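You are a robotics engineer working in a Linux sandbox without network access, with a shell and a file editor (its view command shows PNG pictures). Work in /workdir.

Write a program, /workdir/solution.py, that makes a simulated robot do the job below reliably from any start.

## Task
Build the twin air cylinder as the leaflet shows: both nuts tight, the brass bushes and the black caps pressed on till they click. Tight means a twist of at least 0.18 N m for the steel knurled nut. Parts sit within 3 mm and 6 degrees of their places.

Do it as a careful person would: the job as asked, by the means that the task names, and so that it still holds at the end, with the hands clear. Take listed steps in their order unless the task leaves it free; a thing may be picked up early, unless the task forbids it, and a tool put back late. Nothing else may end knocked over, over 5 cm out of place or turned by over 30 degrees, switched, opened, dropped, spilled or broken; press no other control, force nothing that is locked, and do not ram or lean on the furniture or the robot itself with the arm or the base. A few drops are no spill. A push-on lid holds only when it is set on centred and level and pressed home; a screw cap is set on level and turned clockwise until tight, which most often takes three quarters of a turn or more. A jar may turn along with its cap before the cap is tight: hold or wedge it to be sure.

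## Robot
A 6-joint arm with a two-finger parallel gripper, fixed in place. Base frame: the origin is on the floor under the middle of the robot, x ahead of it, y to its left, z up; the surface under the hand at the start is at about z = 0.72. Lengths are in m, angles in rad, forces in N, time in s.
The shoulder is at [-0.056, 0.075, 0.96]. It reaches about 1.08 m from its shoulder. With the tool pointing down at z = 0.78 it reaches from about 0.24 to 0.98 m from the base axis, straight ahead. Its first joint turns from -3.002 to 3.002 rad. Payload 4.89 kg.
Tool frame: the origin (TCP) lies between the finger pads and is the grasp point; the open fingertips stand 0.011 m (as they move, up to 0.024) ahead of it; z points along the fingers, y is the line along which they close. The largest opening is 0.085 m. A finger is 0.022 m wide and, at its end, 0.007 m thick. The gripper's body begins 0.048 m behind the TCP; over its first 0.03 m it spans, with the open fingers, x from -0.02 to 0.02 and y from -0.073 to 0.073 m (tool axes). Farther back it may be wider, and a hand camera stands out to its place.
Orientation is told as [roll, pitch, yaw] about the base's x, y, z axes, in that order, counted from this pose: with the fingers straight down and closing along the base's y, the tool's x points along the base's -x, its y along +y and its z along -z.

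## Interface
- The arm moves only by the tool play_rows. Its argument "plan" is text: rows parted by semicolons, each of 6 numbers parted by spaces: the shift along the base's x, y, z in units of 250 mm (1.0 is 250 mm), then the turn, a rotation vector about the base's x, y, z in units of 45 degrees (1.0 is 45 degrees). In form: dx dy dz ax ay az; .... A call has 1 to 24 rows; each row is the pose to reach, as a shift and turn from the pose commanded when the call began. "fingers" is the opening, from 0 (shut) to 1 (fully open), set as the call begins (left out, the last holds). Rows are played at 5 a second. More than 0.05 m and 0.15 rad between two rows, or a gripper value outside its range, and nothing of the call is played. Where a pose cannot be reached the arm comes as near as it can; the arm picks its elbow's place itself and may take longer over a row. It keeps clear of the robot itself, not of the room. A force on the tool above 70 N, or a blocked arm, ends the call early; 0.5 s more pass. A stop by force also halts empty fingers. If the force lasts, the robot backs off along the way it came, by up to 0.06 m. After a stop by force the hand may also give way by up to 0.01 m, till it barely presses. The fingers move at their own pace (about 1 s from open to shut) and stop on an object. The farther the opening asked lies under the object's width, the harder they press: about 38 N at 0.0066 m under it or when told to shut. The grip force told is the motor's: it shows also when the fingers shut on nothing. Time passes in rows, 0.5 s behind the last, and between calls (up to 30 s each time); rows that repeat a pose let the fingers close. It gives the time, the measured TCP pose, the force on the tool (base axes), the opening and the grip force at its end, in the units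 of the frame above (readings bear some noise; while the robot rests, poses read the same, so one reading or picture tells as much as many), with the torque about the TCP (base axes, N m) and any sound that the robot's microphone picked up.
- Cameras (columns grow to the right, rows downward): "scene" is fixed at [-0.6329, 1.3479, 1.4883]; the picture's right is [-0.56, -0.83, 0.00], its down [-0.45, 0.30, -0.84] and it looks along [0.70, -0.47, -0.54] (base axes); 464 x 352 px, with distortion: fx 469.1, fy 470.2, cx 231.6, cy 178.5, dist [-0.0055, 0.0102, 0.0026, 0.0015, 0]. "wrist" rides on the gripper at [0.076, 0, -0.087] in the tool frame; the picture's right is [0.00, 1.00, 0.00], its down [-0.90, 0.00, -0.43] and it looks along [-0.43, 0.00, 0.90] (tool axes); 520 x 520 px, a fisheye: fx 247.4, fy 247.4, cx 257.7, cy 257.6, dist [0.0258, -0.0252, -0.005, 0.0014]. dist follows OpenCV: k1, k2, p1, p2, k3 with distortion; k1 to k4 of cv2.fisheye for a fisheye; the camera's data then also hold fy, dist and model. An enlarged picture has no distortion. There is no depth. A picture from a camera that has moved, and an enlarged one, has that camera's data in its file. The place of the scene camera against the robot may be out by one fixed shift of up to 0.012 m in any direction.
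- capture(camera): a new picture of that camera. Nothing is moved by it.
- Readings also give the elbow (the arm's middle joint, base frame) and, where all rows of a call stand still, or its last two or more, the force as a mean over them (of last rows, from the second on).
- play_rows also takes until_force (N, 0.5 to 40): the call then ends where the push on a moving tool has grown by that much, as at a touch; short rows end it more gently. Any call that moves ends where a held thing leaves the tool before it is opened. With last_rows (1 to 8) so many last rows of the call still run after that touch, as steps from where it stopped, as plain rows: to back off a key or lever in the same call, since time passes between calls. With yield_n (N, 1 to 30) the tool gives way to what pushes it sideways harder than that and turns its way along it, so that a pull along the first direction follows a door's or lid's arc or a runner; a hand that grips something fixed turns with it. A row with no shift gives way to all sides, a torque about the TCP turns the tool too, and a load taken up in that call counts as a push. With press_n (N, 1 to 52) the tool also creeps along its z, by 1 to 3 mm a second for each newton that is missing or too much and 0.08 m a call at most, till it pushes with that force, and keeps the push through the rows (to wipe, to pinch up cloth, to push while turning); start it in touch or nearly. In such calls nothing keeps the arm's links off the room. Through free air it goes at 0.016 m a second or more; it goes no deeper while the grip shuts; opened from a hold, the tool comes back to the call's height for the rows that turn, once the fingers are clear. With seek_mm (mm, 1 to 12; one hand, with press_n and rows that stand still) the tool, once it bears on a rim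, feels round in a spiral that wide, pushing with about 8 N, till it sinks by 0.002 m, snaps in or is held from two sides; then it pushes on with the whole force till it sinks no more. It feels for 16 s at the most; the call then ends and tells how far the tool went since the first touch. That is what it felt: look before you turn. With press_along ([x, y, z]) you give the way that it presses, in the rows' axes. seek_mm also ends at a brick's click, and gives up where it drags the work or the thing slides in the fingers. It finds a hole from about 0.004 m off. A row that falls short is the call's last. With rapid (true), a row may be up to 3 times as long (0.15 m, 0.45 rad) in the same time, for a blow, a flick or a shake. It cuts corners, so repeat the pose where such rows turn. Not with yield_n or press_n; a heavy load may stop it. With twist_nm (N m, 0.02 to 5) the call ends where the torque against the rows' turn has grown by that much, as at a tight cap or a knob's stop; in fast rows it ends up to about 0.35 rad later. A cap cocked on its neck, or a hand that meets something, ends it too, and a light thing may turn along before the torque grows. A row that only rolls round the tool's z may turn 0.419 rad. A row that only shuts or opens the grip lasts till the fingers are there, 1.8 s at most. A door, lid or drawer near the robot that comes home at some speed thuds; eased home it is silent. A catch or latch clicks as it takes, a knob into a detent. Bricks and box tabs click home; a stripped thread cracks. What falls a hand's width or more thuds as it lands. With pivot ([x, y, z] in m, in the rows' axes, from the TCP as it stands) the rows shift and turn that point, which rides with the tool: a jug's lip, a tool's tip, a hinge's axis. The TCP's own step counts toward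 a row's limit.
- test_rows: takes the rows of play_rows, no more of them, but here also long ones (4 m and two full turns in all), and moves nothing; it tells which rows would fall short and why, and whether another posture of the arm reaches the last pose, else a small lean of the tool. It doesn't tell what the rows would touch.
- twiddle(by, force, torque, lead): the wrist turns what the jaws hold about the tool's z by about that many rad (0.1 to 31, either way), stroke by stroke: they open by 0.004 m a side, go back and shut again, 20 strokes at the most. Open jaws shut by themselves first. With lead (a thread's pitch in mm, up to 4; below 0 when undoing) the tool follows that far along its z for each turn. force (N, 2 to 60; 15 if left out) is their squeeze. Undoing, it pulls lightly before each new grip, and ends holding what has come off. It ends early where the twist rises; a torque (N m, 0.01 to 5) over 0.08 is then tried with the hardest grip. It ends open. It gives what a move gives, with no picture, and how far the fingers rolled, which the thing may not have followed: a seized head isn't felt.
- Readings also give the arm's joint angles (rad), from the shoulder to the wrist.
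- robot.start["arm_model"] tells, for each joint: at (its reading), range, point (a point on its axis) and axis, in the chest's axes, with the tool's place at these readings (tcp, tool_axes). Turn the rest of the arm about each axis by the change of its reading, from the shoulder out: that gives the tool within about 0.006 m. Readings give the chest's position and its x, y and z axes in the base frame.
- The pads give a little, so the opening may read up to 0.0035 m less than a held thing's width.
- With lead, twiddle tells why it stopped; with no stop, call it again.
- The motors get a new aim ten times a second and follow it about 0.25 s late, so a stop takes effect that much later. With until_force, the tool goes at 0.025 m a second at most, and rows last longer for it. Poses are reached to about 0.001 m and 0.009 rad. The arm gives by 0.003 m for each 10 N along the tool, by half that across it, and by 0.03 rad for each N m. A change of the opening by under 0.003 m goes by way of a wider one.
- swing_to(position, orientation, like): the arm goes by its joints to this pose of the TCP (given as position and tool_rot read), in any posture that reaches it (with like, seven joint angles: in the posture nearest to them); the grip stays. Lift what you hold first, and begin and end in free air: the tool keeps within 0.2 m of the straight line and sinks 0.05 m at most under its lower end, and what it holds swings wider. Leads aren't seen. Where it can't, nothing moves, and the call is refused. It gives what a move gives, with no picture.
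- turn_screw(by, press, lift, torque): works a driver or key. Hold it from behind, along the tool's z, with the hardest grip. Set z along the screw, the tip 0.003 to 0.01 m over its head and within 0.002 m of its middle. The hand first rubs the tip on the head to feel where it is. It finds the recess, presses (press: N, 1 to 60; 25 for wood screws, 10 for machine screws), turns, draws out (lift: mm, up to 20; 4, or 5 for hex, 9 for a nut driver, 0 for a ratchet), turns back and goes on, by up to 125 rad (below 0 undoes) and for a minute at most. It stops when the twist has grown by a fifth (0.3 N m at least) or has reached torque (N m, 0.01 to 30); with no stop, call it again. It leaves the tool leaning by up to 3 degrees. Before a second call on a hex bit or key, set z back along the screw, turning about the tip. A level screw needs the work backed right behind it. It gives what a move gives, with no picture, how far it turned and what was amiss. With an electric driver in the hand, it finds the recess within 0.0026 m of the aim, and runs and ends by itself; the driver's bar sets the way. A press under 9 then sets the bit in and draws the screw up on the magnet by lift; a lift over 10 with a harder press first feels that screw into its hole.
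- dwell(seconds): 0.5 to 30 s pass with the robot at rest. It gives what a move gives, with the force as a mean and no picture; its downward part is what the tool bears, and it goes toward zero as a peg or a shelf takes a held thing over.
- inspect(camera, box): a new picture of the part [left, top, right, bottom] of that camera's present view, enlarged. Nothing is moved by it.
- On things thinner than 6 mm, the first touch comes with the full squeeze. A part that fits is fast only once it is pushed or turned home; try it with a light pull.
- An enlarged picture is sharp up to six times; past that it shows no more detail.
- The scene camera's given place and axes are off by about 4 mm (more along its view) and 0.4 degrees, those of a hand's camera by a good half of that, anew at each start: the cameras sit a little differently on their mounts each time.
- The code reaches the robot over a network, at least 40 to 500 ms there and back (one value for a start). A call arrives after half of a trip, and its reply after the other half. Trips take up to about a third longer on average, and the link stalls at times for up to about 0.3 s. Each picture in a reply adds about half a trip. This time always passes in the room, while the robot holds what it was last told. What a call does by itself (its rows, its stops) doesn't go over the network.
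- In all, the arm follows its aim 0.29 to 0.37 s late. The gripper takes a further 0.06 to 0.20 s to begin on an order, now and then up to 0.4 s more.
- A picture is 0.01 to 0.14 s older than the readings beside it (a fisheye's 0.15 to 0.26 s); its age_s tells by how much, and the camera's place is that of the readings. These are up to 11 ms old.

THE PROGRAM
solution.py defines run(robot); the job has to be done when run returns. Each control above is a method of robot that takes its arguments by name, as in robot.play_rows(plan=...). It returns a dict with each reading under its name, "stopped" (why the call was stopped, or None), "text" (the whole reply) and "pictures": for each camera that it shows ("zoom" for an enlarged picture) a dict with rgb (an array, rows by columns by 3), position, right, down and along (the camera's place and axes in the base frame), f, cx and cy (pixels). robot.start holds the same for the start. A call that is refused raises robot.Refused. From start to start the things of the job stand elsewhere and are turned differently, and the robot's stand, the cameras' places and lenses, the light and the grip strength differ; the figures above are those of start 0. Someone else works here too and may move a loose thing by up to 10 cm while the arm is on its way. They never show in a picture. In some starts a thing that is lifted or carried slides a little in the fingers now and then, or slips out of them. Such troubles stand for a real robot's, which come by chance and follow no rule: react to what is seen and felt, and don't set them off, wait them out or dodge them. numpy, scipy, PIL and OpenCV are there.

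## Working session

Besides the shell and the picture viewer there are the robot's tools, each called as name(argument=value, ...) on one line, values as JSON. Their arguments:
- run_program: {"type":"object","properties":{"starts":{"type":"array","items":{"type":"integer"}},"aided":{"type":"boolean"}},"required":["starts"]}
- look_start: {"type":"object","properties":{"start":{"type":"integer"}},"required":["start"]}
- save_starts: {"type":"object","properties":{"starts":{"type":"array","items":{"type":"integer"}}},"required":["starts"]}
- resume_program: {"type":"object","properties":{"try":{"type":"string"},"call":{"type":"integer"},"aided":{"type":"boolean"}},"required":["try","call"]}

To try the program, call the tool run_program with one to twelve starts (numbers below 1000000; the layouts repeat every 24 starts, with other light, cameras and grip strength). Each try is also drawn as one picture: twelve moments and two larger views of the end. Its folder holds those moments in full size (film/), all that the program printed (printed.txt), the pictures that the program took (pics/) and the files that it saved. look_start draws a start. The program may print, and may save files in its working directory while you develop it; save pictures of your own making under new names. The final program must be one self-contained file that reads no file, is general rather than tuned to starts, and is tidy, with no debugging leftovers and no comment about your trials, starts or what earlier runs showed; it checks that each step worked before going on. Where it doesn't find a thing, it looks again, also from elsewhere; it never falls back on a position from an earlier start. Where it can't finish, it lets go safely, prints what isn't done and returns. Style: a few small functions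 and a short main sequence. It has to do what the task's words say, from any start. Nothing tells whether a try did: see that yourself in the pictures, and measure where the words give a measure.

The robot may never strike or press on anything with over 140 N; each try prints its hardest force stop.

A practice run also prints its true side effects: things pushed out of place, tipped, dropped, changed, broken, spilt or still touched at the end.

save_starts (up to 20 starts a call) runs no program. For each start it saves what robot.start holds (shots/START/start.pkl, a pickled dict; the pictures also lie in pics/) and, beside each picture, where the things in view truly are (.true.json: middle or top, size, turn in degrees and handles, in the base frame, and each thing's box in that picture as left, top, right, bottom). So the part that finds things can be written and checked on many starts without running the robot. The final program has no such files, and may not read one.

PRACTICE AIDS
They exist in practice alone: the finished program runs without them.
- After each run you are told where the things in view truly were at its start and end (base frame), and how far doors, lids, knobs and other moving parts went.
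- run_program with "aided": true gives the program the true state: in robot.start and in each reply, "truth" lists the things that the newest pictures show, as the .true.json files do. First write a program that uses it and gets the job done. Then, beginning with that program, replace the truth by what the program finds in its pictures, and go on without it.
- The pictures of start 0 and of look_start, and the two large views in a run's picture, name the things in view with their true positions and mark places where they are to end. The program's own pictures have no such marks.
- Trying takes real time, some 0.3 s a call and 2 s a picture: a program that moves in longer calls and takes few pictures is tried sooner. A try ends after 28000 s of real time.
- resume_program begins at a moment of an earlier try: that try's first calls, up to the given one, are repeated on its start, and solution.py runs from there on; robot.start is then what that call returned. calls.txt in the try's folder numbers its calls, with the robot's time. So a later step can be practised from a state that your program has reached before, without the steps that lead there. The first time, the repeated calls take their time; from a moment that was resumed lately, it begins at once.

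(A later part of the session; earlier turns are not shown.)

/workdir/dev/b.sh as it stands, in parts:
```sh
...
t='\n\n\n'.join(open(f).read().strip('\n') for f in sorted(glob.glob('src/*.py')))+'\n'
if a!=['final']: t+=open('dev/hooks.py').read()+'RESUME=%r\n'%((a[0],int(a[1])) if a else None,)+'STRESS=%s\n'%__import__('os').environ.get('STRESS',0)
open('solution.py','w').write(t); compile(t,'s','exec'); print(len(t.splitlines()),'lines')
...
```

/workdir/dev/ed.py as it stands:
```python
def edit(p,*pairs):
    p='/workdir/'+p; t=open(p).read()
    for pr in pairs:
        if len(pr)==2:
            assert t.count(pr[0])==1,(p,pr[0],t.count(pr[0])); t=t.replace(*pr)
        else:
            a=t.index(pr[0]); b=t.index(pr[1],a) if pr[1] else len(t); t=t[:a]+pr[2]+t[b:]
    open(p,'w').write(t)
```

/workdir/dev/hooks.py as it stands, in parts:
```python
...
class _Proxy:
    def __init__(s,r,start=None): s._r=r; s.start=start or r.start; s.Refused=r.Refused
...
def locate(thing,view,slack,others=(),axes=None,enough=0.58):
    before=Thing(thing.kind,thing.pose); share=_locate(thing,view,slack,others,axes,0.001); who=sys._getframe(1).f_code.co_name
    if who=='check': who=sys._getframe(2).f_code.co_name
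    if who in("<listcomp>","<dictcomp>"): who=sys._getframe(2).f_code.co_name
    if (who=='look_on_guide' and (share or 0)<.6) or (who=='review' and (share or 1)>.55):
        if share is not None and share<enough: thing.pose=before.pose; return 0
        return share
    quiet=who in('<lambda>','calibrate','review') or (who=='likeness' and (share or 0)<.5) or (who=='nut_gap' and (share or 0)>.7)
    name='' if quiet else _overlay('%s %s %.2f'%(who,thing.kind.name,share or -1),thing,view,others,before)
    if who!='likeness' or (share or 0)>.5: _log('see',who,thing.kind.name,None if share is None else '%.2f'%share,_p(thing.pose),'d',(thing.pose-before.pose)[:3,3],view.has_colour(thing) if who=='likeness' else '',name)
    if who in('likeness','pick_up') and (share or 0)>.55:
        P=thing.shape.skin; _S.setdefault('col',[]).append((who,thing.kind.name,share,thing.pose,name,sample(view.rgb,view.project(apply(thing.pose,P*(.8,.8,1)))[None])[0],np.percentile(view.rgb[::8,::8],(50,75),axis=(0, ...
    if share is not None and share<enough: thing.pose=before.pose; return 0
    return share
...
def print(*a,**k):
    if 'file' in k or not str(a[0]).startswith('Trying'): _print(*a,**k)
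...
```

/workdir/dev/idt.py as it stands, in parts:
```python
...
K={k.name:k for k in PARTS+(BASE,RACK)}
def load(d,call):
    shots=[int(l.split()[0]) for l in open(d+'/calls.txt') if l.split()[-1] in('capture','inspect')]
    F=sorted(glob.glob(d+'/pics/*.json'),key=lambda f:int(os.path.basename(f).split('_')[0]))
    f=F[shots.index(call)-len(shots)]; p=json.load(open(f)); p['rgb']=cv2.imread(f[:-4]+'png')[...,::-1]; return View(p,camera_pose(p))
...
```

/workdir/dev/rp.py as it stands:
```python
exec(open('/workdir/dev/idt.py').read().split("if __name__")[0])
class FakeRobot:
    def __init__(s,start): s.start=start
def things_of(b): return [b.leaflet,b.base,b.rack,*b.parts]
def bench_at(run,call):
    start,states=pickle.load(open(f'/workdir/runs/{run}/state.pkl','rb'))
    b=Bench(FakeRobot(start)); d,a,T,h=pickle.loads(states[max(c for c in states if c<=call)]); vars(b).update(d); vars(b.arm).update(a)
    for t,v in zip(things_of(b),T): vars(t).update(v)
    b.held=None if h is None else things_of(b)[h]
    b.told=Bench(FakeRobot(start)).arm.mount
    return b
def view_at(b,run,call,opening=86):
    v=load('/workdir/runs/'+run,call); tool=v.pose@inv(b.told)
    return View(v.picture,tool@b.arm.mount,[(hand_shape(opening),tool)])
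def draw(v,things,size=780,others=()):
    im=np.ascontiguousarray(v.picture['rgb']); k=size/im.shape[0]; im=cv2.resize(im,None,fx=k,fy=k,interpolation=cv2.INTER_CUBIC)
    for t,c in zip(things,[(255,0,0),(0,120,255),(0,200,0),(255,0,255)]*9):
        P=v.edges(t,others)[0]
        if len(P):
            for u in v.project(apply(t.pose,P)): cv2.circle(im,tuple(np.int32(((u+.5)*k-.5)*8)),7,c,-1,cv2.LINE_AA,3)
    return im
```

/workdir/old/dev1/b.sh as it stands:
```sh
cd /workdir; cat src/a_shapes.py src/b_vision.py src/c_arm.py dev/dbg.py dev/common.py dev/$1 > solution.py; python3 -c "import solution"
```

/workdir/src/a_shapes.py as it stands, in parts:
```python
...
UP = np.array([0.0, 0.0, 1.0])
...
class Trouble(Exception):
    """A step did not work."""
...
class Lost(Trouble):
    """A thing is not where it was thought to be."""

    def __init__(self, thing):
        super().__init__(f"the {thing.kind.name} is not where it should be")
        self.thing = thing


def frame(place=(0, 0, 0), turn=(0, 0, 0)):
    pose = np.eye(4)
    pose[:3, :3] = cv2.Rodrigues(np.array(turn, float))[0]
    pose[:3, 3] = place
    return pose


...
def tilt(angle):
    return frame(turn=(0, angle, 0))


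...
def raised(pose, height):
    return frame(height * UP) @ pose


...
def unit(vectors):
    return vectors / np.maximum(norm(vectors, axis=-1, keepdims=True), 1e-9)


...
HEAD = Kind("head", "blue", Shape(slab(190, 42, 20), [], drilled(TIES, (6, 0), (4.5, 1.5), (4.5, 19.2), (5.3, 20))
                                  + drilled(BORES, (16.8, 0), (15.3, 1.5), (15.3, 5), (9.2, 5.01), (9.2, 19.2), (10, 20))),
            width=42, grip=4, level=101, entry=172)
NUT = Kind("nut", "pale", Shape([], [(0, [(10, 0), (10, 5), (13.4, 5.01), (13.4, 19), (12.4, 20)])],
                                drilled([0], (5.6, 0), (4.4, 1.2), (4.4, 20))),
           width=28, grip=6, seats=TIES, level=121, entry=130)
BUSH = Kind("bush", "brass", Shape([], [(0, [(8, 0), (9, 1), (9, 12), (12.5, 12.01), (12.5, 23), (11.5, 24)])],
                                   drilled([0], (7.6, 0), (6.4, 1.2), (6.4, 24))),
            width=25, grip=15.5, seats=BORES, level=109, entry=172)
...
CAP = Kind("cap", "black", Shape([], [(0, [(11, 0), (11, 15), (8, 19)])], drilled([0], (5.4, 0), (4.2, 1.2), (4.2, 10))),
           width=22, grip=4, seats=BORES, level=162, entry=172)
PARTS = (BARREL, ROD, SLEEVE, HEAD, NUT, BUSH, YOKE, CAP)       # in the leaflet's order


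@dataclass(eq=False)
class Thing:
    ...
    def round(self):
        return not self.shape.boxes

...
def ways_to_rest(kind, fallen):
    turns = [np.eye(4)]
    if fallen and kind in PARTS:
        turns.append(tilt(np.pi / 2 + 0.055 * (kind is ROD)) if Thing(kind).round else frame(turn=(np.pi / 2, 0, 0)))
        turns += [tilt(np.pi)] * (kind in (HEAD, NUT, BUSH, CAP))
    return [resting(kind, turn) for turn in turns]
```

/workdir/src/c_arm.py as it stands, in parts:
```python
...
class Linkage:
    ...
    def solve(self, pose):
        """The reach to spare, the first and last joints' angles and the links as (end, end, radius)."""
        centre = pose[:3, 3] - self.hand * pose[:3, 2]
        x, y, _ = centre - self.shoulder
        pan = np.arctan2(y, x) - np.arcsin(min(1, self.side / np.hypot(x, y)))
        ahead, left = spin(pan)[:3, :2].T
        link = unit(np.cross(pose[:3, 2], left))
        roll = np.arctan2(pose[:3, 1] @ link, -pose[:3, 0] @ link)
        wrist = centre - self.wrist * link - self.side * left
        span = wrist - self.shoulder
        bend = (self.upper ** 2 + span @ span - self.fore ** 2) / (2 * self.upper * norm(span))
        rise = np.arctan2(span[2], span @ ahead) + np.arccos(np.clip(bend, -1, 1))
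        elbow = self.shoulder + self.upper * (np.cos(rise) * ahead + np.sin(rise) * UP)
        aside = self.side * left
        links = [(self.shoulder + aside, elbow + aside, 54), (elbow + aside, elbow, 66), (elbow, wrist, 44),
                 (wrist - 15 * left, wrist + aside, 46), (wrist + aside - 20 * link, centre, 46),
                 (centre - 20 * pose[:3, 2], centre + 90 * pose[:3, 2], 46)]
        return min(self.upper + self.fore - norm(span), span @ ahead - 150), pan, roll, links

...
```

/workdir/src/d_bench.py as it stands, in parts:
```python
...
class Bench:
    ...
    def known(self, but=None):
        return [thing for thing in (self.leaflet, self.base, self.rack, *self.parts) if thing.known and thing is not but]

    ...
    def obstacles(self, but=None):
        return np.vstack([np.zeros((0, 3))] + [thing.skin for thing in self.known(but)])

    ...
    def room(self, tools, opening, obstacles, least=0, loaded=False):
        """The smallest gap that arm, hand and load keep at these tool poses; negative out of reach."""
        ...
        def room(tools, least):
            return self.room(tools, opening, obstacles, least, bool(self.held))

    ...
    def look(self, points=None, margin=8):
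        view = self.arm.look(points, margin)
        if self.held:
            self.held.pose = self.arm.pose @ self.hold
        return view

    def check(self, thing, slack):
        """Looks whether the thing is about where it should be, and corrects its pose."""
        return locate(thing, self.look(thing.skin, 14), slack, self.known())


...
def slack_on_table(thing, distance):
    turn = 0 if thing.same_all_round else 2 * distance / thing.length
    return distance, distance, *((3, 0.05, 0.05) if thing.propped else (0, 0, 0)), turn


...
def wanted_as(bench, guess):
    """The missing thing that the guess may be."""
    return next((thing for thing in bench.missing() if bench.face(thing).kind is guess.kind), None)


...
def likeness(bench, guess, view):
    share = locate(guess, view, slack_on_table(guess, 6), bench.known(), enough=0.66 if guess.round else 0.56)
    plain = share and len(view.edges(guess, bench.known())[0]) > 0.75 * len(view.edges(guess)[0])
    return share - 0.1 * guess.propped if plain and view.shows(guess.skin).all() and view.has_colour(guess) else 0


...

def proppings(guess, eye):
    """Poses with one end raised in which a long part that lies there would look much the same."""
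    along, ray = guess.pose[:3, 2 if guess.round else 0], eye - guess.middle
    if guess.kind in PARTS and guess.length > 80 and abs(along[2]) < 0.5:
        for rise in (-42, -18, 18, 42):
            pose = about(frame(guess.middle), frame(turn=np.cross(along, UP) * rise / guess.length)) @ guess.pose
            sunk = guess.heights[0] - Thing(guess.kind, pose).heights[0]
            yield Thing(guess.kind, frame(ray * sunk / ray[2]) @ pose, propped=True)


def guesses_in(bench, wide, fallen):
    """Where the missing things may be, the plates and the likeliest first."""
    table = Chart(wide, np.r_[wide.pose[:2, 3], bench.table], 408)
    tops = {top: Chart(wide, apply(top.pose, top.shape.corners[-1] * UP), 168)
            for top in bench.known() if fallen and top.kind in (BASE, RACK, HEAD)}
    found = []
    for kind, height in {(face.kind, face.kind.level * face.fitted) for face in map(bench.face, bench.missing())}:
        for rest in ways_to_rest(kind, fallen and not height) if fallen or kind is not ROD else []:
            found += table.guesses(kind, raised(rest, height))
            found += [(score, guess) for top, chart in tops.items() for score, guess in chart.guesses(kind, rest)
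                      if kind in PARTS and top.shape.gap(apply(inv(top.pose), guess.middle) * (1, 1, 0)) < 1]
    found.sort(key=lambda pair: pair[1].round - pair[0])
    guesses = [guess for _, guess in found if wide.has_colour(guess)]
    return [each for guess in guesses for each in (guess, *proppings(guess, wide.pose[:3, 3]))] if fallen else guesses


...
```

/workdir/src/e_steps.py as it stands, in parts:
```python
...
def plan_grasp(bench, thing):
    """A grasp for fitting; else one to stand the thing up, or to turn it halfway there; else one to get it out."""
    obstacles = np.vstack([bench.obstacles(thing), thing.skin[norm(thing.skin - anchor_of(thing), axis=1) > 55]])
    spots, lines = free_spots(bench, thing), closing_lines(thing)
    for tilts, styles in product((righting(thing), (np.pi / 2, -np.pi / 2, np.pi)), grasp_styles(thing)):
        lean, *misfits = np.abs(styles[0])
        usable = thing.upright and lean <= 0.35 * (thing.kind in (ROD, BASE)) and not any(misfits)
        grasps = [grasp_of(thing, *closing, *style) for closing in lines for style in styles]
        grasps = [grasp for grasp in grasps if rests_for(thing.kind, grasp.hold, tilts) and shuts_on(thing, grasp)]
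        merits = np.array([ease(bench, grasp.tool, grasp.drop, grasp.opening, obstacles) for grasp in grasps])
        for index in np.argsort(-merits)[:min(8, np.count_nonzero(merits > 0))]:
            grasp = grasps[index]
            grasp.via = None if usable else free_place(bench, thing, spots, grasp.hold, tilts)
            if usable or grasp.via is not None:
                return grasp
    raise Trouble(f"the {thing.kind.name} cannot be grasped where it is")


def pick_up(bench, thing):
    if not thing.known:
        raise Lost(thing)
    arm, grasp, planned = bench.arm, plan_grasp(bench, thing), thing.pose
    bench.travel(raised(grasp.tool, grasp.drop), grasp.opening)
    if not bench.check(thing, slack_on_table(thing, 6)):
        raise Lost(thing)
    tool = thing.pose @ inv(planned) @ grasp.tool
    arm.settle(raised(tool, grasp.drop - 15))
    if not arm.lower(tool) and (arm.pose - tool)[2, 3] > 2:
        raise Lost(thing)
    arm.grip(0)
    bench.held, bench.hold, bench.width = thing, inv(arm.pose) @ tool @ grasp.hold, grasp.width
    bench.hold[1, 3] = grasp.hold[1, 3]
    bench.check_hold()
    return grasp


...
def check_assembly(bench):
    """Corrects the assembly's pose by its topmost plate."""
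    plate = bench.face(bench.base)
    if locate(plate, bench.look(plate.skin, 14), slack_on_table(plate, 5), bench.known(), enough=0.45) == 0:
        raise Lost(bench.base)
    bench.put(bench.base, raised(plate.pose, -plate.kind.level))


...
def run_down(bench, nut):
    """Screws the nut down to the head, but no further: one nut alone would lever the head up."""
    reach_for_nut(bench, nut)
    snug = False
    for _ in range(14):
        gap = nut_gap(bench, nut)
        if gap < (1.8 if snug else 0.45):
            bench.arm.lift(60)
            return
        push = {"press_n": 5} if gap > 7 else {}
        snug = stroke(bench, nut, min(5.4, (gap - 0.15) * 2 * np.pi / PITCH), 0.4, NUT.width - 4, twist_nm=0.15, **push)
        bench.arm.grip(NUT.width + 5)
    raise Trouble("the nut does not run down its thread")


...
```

```bash
cd /workdir && python3 - <<'E'
exec(open('/workdir/dev/ed.py').read())
edit('src/a_shapes.py',('[(10, 0), (10, 5), (13.4, 5.01), (13.4, 19), (12.4, 20)]','[(9, 0), (9, 5), (12.4, 5.01), (13.4, 6), (13.4, 19), (12.4, 20)]'),
('''# in the leaflet's order
''','''# in the leaflet's order
ONE_WAY_UP = (HEAD, NUT, BUSH, CAP)
'''),('(kind in (HEAD, NUT, BUSH, CAP))','(kind in ONE_WAY_UP)'))
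edit('src/c_arm.py',('''        links = [(self.sh''','''        return min(self.upper''','''        links = [(self.shoulder + aside, elbow + aside, 60), (elbow + aside, elbow, 70),
                 (elbow, wrist + 20 * unit(wrist - elbow), 50), (wrist - 20 * left, wrist + aside, 54),
                 (wrist + aside - 20 * link, centre, 54), (centre - 20 * pose[:3, 2], centre + 80 * pose[:3, 2], 52)]
'''))
edit('src/d_bench.py',
('''    share = locate(guess, view, slack_on_table(guess, 6), bench.known(), enough=0.66 if guess.round else 0.56)
''','''    enough = 0.66 if guess.same_all_round else 0.76 if guess.round or guess.propped else 0.56
    share = locate(guess, view, slack_on_table(guess, 6), bench.known(), enough=enough)
'''),
('* (1, 1, 0)) < 1]','* (1, 1, 0)) < 6]'),
('def proppings(guess, eye):','def proppings(bench, guess, eye):'),
('    if guess.kind in PARTS and guess.length','    if wanted_as(bench, guess).kind in PARTS and guess.length'),
('*proppings(guess, wide','*proppings(bench, guess, wide'))
edit('src/e_steps.py',
('''    raise Trouble(f"the {thing.kind.name} cannot be grasped where it is")
''','''    raise Lost(thing, "cannot be grasped where it seems to be")


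def look_closely(bench, thing):
    """Corrects the thing's pose, and makes sure that it does not lie the other way up."""
    view, slack, others = bench.look(thing.skin, 14), slack_on_table(thing, 6), bench.known(thing)
    flipped = Thing(thing.kind, thing.pose @ frame(thing.height * UP) @ tilt(np.pi))
    share = locate(thing, view, slack, others) or 0
    if thing.kind in ONE_WAY_UP and (locate(flipped, view, slack, others) or 0) > share + 0.03:
        thing.pose = flipped.pose
        raise Trouble(f"the {thing.kind.name} lies the other way up")
    if not share:
        raise Lost(thing)
'''),
('''    if not bench.check(thing, slack_on_table(thing, 6)):
        raise Lost(thing)
    tool = thing.pose @ inv(planned) @ grasp.tool
''','''    look_closely(bench, thing)
    tool = thing.pose @ inv(planned) @ grasp.tool
    if bench.room([raised(tool, 2)], grasp.opening, bench.obstacles(thing), -99) < -1:
        raise Trouble(f"the {thing.kind.name} calls for another grasp")
'''),
('bench.known(), enough=0.45) == 0','bench.known()) == 0'),
('''        if gap < (1.8 if''','''        if gap < -2.5:
            break
        if gap < (1.8 if'''))
edit('src/a_shapes.py',('''    def __init__(self, thing):
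        super().__init__(f"the {thing.kind.name} is not where it should be")''','''    def __init__(self, thing, state="is not where it should be"):
        super().__init__(f"the {thing.kind.name} {state}")'''))
edit('dev/hooks.py',("    if who=='check':","    if who in('check','look_closely'):"))
E
cat > /tmp/t.py <<'E'
exec(open('/workdir/dev/rp.py').read())
R=collections.defaultdict(list)
for d in sorted(glob.glob('runs/01[89]*')):
    calls={l.split()[-1]:int(l.split()[0][1:]) for l in open(d+'/log.txt') if 'see pick_up' in l}
    for who,k,share,pose,name,_,_ in pickle.load(open(d+'/col.pkl','rb')):
        if who=='pick_up' and K[k] in ONE_WAY_UP:
            b=bench_at(d[5:],calls[name]); v=view_at(b,d[5:],calls[name],K[k].width+15); t=Thing(K[k],pose); f=Thing(K[k],pose@frame(t.height*UP)@tilt(np.pi))
            a,c=[locate(x,v,slack_on_table(t,6),enough=0) or 0 for x in (t,f)]; R[k,round(pose[2,2])].append((round(a-c,2).__float__(),round(a,2).__float__()))
for k in sorted(R): print(k,len(R[k]),sorted(R[k])[:5])
E
(timeout 550 python3 dev/plan.py $(seq 0 23) > /tmp/o1 2>&1 &); python3 /tmp/t.py; sleep 100; cut -c1-260 /tmp/o1 | sed 's/ skew0.0//g; s/lean//g; s/ off[0-9]*//g'
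```

```text
('bush', -1) 4 [(0.44, 0.85), (0.49, 0.8), (0.51, 0.89), (0.56, 0.86)]
('bush', 0) 4 [(0.47, 0.76), (0.63, 0.96), (0.63, 0.98), (0.68, 0.96)]
('bush', 1) 21 [(0.48, 0.96), (0.49, 0.94), (0.51, 0.95), (0.51, 0.98), (0.54, 0.94)]
('cap', 1) 14 [(0.47, 0.96), (0.48, 0.95), (0.5, 0.95), (0.5, 0.95), (0.5, 0.98)]
('head', -1) 1 [(0.12, 0.64)]
('head', 0) 3 [(0.0, 0.98), (0.37, 0.81), (0.38, 0.81)]
('head', 1) 20 [(0.4, 0.85), (0.4, 0.86), (0.41, 0.91), (0.41, 0.91), (0.41, 0.91)]
('nut', 0) 3 [(0.14, 0.87), (0.31, 0.8), (0.31, 0.82)]
('nut', 1) 34 [(-0.34, 0.57), (-0.32, 0.59), (0.32, 0.62), (0.41, 0.87), (0.42, 0.77)]
0 19s BASE moved 25; yoke r930 0.45d m8; >160,780 z1; cap r904 0.10d m16; >130,840 z1
1 18s BASE moved 31; sleeve r944 0.10d m16; >374,587 z1; bush r932 0.10u m16; >854,317 z1
2 18s bush r717 0.10u m7; >795,153 z1
3 19s head r956 0.20d m16; >496,732 z1; cap r1028 0.58d m16; >556,702 z1
4 19s BASE moved 42; nut r954 0.20d m16; >766,286 z1; cap r924 0.10d m16; >856,316 z1
5 15s on rod r911 0.10d m16; on rod r907 0.10d m16; sleeve r974 0.32d m16; >806,400 z1; head r1038 0.80u skew0.2 m16; >536,520 z1
6 14s 
7 18s bush r823 0.00d m5; yoke r1020 0.58u m16; >824,394 z1
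```

```bash
cd /workdir && sed -i 's/or 0) > share + 0.03:\n        thing.pose = flipped/X/' src/e_steps.py && python3 - <<'E'
exec(open('/workdir/dev/ed.py').read())
edit('src/e_steps.py',('others) or 0) > share + 0.03:','others) or 0) > share + 0.08:'))
E
sleep 200; tail -n +9 /tmp/o1 | cut -c1-300 | sed 's/ skew0.0//g; s/lean//g; s/ off[0-9]*//g; s/; >[0-9,]* z1//g'
```

```text
8 18s bush r963 0.20d m16
9 19s head r922 0.10d m16; bush r729 0.00d m5
10 22s sleeve r922 0.10d m16; head r947 0.32d m16; nut r930 0.10d m16; bush r713 0.10u m9; yoke r922 0.10u m16
11 16s nut r1003 0.45d m16
12 13s base r891 0.10d m11; BASE moved 57; sleeve r901 0.45d m6; >756,-493 z1; sleeve r852 0.10d m11; >756,-493 z1; sleeve r852 0.10d m11; >756,-493 z1; sleeve r852 0.10d m11; >756,-493 z1; sleeve r852 0.10d ske
13 18s >402,773 z1; barrel r969 0.32u m16; way8; bush r668 0.00d m4
14 19s barrel r913 0.10d m16; head r1014 0.70u skew0.2 m16; yoke r1004 0.70d skew0.6 m16
15 15s on rod r901 0.10u m16
16 15s 
17 20s head r1049 0.86u skew0.6 m16; bush r970 0.20u m16; cap r1054 0.70d m16
18 15s on rod r901 0.10d m16
19 14s 
20 20s BASE moved 90; nut r1025 0.58d m16; way2; yoke r747 0.20u m4; way2; way6; cap r662 0.00d m5; way7
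21 17s head r933 0.20d m16; cap r567 0.20d m7
22 20s on rod r901 0.10d m16; head r949 0.32d skew0.4 m16; nut r865 0.10d m4; cap r965 0.20u m16
23 18s barrel r870 0.00d m7
```

```bash
cd /workdir && wc -l src/*.py && cat src/d_bench.py
```

```text
  320 src/a_shapes.py
  241 src/b_vision.py
  150 src/c_arm.py
  294 src/d_bench.py
  522 src/e_steps.py
 1527 total
# ---------------------------------------------------------------- the bench

class Bench:
    """What is known of the things on the table, and what the hand holds."""

    def __init__(self, robot):
        self.arm = Arm(robot)
        self.table = 720.0
        self.leaflet, self.base, self.rack = Thing(LEAFLET), Thing(BASE), Thing(RACK)
        self.parts = [Thing(kind, seat=seat) for kind in PARTS for seat in kind.seats]
        self.held = self.hold = self.width = None       # the thing in the hand, its pose there and its width
        self.footprints = []
        picture = robot.start["pictures"]["scene"]
        self.scene = View(picture, camera_pose(picture))
        along, eye = self.scene.pose[:3, 2:].T
        self.centre = eye + along * (self.table - eye[2]) / along[2]

    def all(self, kind):
        return [part for part in self.parts if part.kind is kind]

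    def known(self, but=None):
        return [thing for thing in (self.leaflet, self.base, self.rack, *self.parts) if thing.known and thing is not but]

    def loose(self):
        return [thing for thing in (self.base, self.rack, *self.parts) if not thing.fitted and thing is not self.held]

    def missing(self):
        return [thing for thing in self.loose() if not thing.known]

    def face(self, thing):
        """What the thing is seen by: the base is hidden once the head is on."""
        head = self.all(HEAD)[0]
        return head if thing is self.base and head.fitted else thing

    def obstacles(self, but=None):
        return np.vstack([np.zeros((0, 3))] + [thing.skin for thing in self.known(but)])

    def seat(self, part):
        return self.base.pose @ frame((part.seat, 0, part.kind.level))

    def on_guide(self, part):
        return part.known and part.upright and apart(part.pose, self.seat(part)) < 6

    def put(self, thing, pose, known=True):
        """Notes where the thing is; what is fitted goes with the base."""
        thing.pose, thing.known, thing.propped = pose, known, False
        for part in self.parts:
            if part.fitted:
                part.pose, part.known = self.seat(part), self.base.known

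    def on_table(self, place):
        """Whether the place lies well between things that were seen to stand on the table."""
        outline = cv2.convexHull(np.float32(np.vstack(self.footprints)[:, :2]))
        return cv2.pointPolygonTest(outline, tuple(map(float, place[:2])), True) > 25

    def room(self, tools, opening, obstacles, least=0, loaded=False):
        """The smallest gap that arm, hand and load keep at these tool poses; negative out of reach."""
        hand, room = hand_shape(round(opening)), 30
        for tool in tools:
            spare, _, roll, links = self.arm.links.solve(tool)
            heights = apply(tool, hand.corners)[:, 2] - self.table
            if spare < 4 or abs(roll) > 2.92 or heights.min() < 1.5:
                return -99
            near = obstacles[norm(obstacles - apply(tool, (0, 0, -40)), axis=1) < 210]
            gaps = [hand.gap(apply(inv(tool), near)), heights[hand.corners[:, 2] < -30] - 5]
            gaps += [link_gap(link, obstacles, self.table) - 12 for link in links]
            if loaded:
                gaps.append(self.held.bulk.gap(apply(inv(tool @ self.hold), near)))
            room = np.hstack(gaps).min(initial=room)
            if room < least:
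                break
        return room

    def lowest(self, tool):
        """The height over the table of the fingertips or of what they hold."""
        load = apply(tool @ self.hold, self.held.bulk.skin)[:, 2] if self.held else []
        return np.min(load, initial=tool[2, 3] - 28) - self.table

    def way(self, goal, opening):
        """The three legs of a clear way: up, across and down to the goal."""
        links, obstacles, ends = self.arm.links, self.obstacles(self.held), (self.arm.aim, goal)

        def room(tools, least):
            return self.room(tools, opening, obstacles, least, bool(self.held))

        first, last = (room([end], -99) - 1 for end in ends)
        for wanted, height, spare in product((11, 5, 0.5), range(105, 380, 20), (6, 50, 110)):
            up, down = (links.climb(end, height - self.lowest(end)) for end in ends)
            across = [up[-1], links.drawn_in(up[-1], spare), links.drawn_in(down[-1], spare), down[-1]]
            legs = ((across, wanted), (down, min(wanted, last)), (up, min(wanted, first)))
            if all(room(links.through(leg, 16), least) >= least for leg, least in legs):
                return up, across, down[::-1]
        raise Trouble("there is no clear way for the arm")

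    def travel(self, goal, opening=None):
        legs = self.way(goal, max(opening or 0, self.arm.opening))
        self.arm.play([pose for leg in legs for pose in self.arm.links.through(leg) + leg[-1:]], opening)
        self.check_hold()

    def holding(self):
        return bool(self.held) and abs(self.arm.opening - self.width) < 4

    def check_hold(self):
        if self.held and not self.holding():
            raise Trouble(f"the {self.held.kind.name} is not in the fingers")

    def look(self, points=None, margin=8):
        view = self.arm.look(points, margin)
        if self.held:
            self.held.pose = self.arm.pose @ self.hold
        return view

    def check(self, thing, slack):
        """Looks whether the thing is about where it should be, and corrects its pose."""
        return locate(thing, self.look(thing.skin, 14), slack, self.known())


def link_gap(link, obstacles, table):
    start, end, radius = link
    low = min(start[2], end[2]) - radius
    offsets = obstacles[obstacles[:, 2] > low - 45] - start
    along = np.clip(offsets @ (end - start) / norm(end - start) ** 2, 0, 1)
    return (norm(offsets - along[:, None] * (end - start), axis=1) - radius).min(initial=low - table)


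# ---------------------------------------------------------------- finding things

def slack_on_table(thing, distance):
    turn = 0 if thing.same_all_round else 2 * distance / thing.length
    return distance, distance, *((3, 0.05, 0.05) if thing.propped else (0, 0, 0)), turn


def find_leaflet(bench):
    guesses = Chart(bench.scene, bench.centre, 816).guesses(LEAFLET, frame(turn=(np.pi / 3, 0, 0)))
    guesses = [guess for _, guess in guesses if norm(guess.pose[:3, 3] - bench.centre) < 560][:6]
    if guesses:
        best = max(guesses, key=lambda guess: locate(guess, bench.scene, slack_on_table(guess, 12), enough=0) or 0)
        bench.put(bench.leaflet, best.pose)


def vantage(bench, place, yaw):
    """The tool pose with the camera high over the place."""
    links = bench.arm.links
    over = frame(np.r_[place[:2], bench.table + 350], (bearing(place - links.shoulder) + yaw) * UP)
    return links.drawn_in(over @ DOWNWARD @ frame((-bench.arm.mount[0, 3], 0, 0)), 25)


def vantages(bench):
    """Two passes over the table, along different arcs round the robot."""
    shoulder = bench.arm.links.shoulder
    middle = bearing(bench.centre - shoulder)
    side = 1 if wrapped(bearing(bench.arm.pose[:3, 3] - shoulder) - middle) > 0 else -1
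    for radius, yaw, angles in ((740, 1.57, np.linspace(0.6, -0.6, 5)), (620, -1.57, np.linspace(-0.8, 0.8, 6)),
                                (860, -2.4, np.linspace(0.7, -0.7, 6))):
        for angle in angles:
            yield vantage(bench, shoulder + apply(spin(middle + side * angle), (radius, 0, 0)), yaw)


def wanted_as(bench, guess):
    """The missing thing that the guess may be."""
    return next((thing for thing in bench.missing() if bench.face(thing).kind is guess.kind), None)


def is_new(bench, guess, view):
    """Whether a thing of this kind is missing, and no known thing explains what is seen there."""
    eye, (foot, top) = view.pose[:3, 3], guess.heights
    crown = np.r_[guess.middle[:2], top - 3]
    behind = eye + (crown - eye) * (eye[2] - foot - 1) / (eye[2] - crown[2]) + ring(0, 7, 0, 6)[0]
    return wanted_as(bench, guess) and not any(
        (thing.shape.gap(apply(inv(thing.pose), [crown, guess.middle, *guess.skin])) < -4).any()
        or thing.shape.hides(apply(inv(thing.pose), behind), apply(inv(thing.pose), eye)).mean() > 0.4
        for thing in bench.known())


def likeness(bench, guess, view):
    enough = 0.66 if guess.same_all_round else 0.76 if guess.round or guess.propped else 0.56
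    share = locate(guess, view, slack_on_table(guess, 6), bench.known(), enough=enough)
    plain = share and len(view.edges(guess, bench.known())[0]) > 0.75 * len(view.edges(guess)[0])
    return share - 0.1 * guess.propped if plain and view.shows(guess.skin).all() and view.has_colour(guess) else 0


def adopt(bench, guess, view):
    thing = wanted_as(bench, guess)
    pose = guess.pose if thing.kind is guess.kind else raised(guess.pose, -guess.kind.level)
    if thing is bench.base and thing.pose is not None and pose[:3, 0] @ thing.pose[:3, 0] < 0:
        pose = pose @ spin(np.pi)
    bench.put(thing, pose)
    thing.view, thing.propped = view, guess.propped
    bench.footprints.append(thing.skin)


def proppings(bench, guess, eye):
    """Poses with one end raised in which a long part that lies there would look much the same."""
    along, ray = guess.pose[:3, 2 if guess.round else 0], eye - guess.middle
    if wanted_as(bench, guess).kind in PARTS and guess.length > 80 and abs(along[2]) < 0.5:
        for rise in (-42, -18, 18, 42):
            pose = about(frame(guess.middle), frame(turn=np.cross(along, UP) * rise / guess.length)) @ guess.pose
            sunk = guess.heights[0] - Thing(guess.kind, pose).heights[0]
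            yield Thing(guess.kind, frame(ray * sunk / ray[2]) @ pose, propped=True)


def guesses_in(bench, wide, fallen):
    """Where the missing things may be, the plates and the likeliest first."""
    table = Chart(wide, np.r_[wide.pose[:2, 3], bench.table], 408)
    tops = {top: Chart(wide, apply(top.pose, top.shape.corners[-1] * UP), 168)
            for top in bench.known() if fallen and top.kind in (BASE, RACK, HEAD)}
    found = []
    for kind, height in {(face.kind, face.kind.level * face.fitted) for face in map(bench.face, bench.missing())}:
        for rest in ways_to_rest(kind, fallen and not height) if fallen or kind is not ROD else []:
            found += table.guesses(kind, raised(rest, height))
            found += [(score, guess) for top, chart in tops.items() for score, guess in chart.guesses(kind, rest)
                      if kind in PARTS and top.shape.gap(apply(inv(top.pose), guess.middle) * (1, 1, 0)) < 6]
    found.sort(key=lambda pair: pair[1].round - pair[0])
    guesses = [guess for _, guess in found if wide.has_colour(guess)]
    return [each for guess in guesses for each in (guess, *proppings(bench, guess, wide.pose[:3, 3]))] if fallen else guesses


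def review(bench, wide):
    """Corrects the leaflet's pose, and forgets the loose things that are seen not to be in their places."""
    if bench.leaflet.known and wide.shows(bench.leaflet.skin).mean() > 0.3:
        locate(bench.leaflet, wide, (36, 36, 0, 0, 0, 0.04))
    for thing in bench.loose():
        face = bench.face(thing)
        if thing.known and apart(thing.pose, wide.pose) < 250 and wide.shows(face.skin).all():
            if locate(Thing(face.kind, face.pose), wide, slack_on_table(face, 12), bench.known(face), enough=0.4) == 0:
                bench.put(thing, thing.pose, known=False)


def scan(bench, fallen):
    """Takes a wide picture, then a close one of each place where a missing thing may be."""
    wide = bench.look()
    review(bench, wide)
    guesses = guesses_in(bench, wide, fallen)
    while guesses:
        first = guesses.pop(0)
        if is_new(bench, first, wide):
            view = bench.look(first.skin)
            batch = [first] + [guess for guess in guesses if (first.round or guess.kind is first.kind)
                               and view.shows(guess.skin).all() and is_new(bench, guess, wide)]
            shares = {guess: likeness(bench, guess, view) for guess in batch}
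            for guess in sorted(batch, key=shares.get, reverse=True):
                if shares[guess] and is_new(bench, guess, view):
                    adopt(bench, guess, view)
            guesses = [guess for guess in guesses if guess not in batch]
    scan_rack(bench, wide)


def scan_rack(bench, wide):
    for hole in RACK_HOLES if bench.rack.known else ():
        guess = Thing(ROD, bench.rack.pose @ frame((hole, 0, 5)))
        taken = any(rod.known and apart(rod.pose, guess.pose) < 20 for rod in bench.all(ROD))
        if wanted_as(bench, guess) and not taken and wide.shows(guess.skin).all():
            view = bench.look(guess.skin)
            if locate(guess, view, (3, 3, 0, 0, 0, 0), bench.known(), enough=0.5):
                adopt(bench, guess, view)


def search(bench, near=None, needed=None):
    """Looks for what is missing, first near the place given. Low parts that are not needed yet may stay hidden."""
    close_by = [] if near is None else [vantage(bench, near + (shift, shift, 0), yaw)
                                        for shift, yaw in ((0, 1.57), (60, 0.3), (-60, -1.57))]
    for count, pose in enumerate(close_by + list(vantages(bench))):
        if bench.missing() or not (count or bench.held):
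            bench.travel(pose, None if bench.held else 85)
            scan(bench, fallen=near is not None or count > 10)
    if any(thing is needed or thing.height > 50 for thing in bench.missing()):
        raise NotFound("not found: " + ", ".join(thing.kind.name for thing in bench.missing()))


def calibrate(bench):
    """Looks at the base from several sides to learn how the camera sits and how high the table is."""
    arm, base, obstacles, views = bench.arm, bench.base, bench.obstacles(), []
    for yaw, lean, aside, distance in ((2.2, 0, 60, 190), (1.0, 0.35, 0, 210), (-0.2, 0, -60, 190),
                                       (-1.2, -0.3, 0, 220), (-2.1, 0, 0, 190)):
        facing = frame(base.pose[:3, 3], (bearing(base.pose[:3, 3]) + yaw) * UP) @ tilt(lean) @ DOWNWARD
        poses = (arm.links.drawn_in(facing @ frame((0, aside, -distance - more)), 15 + more / 2) for more in range(0, 160, 30))
        pose = next((pose for pose in poses if bench.room([pose], 85, obstacles) > 18), None)
        if pose is not None:
            bench.travel(pose, 85)
            views.append(bench.look(base.skin))
            if not locate(Thing(BASE, base.pose), views[-1], (9, 9, 4, 0, 0, 0.04), bench.known(base), enough=0.4):
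                raise Lost(base)
    correction, share = fit_mount(base, views, bench.known())
    if share < 0.4:
        raise Lost(base)
    arm.mount, rise = arm.mount @ correction, base.pose[2, 3] - bench.table
    bench.table += rise
    for thing in bench.known(base):
        thing.pose = raised(thing.pose, rise)
        if thing.view:
            corrected = View(thing.view.picture, thing.view.pose @ correction)
            locate(thing, corrected, slack_on_table(thing, 8), bench.known(), enough=0.45)
```

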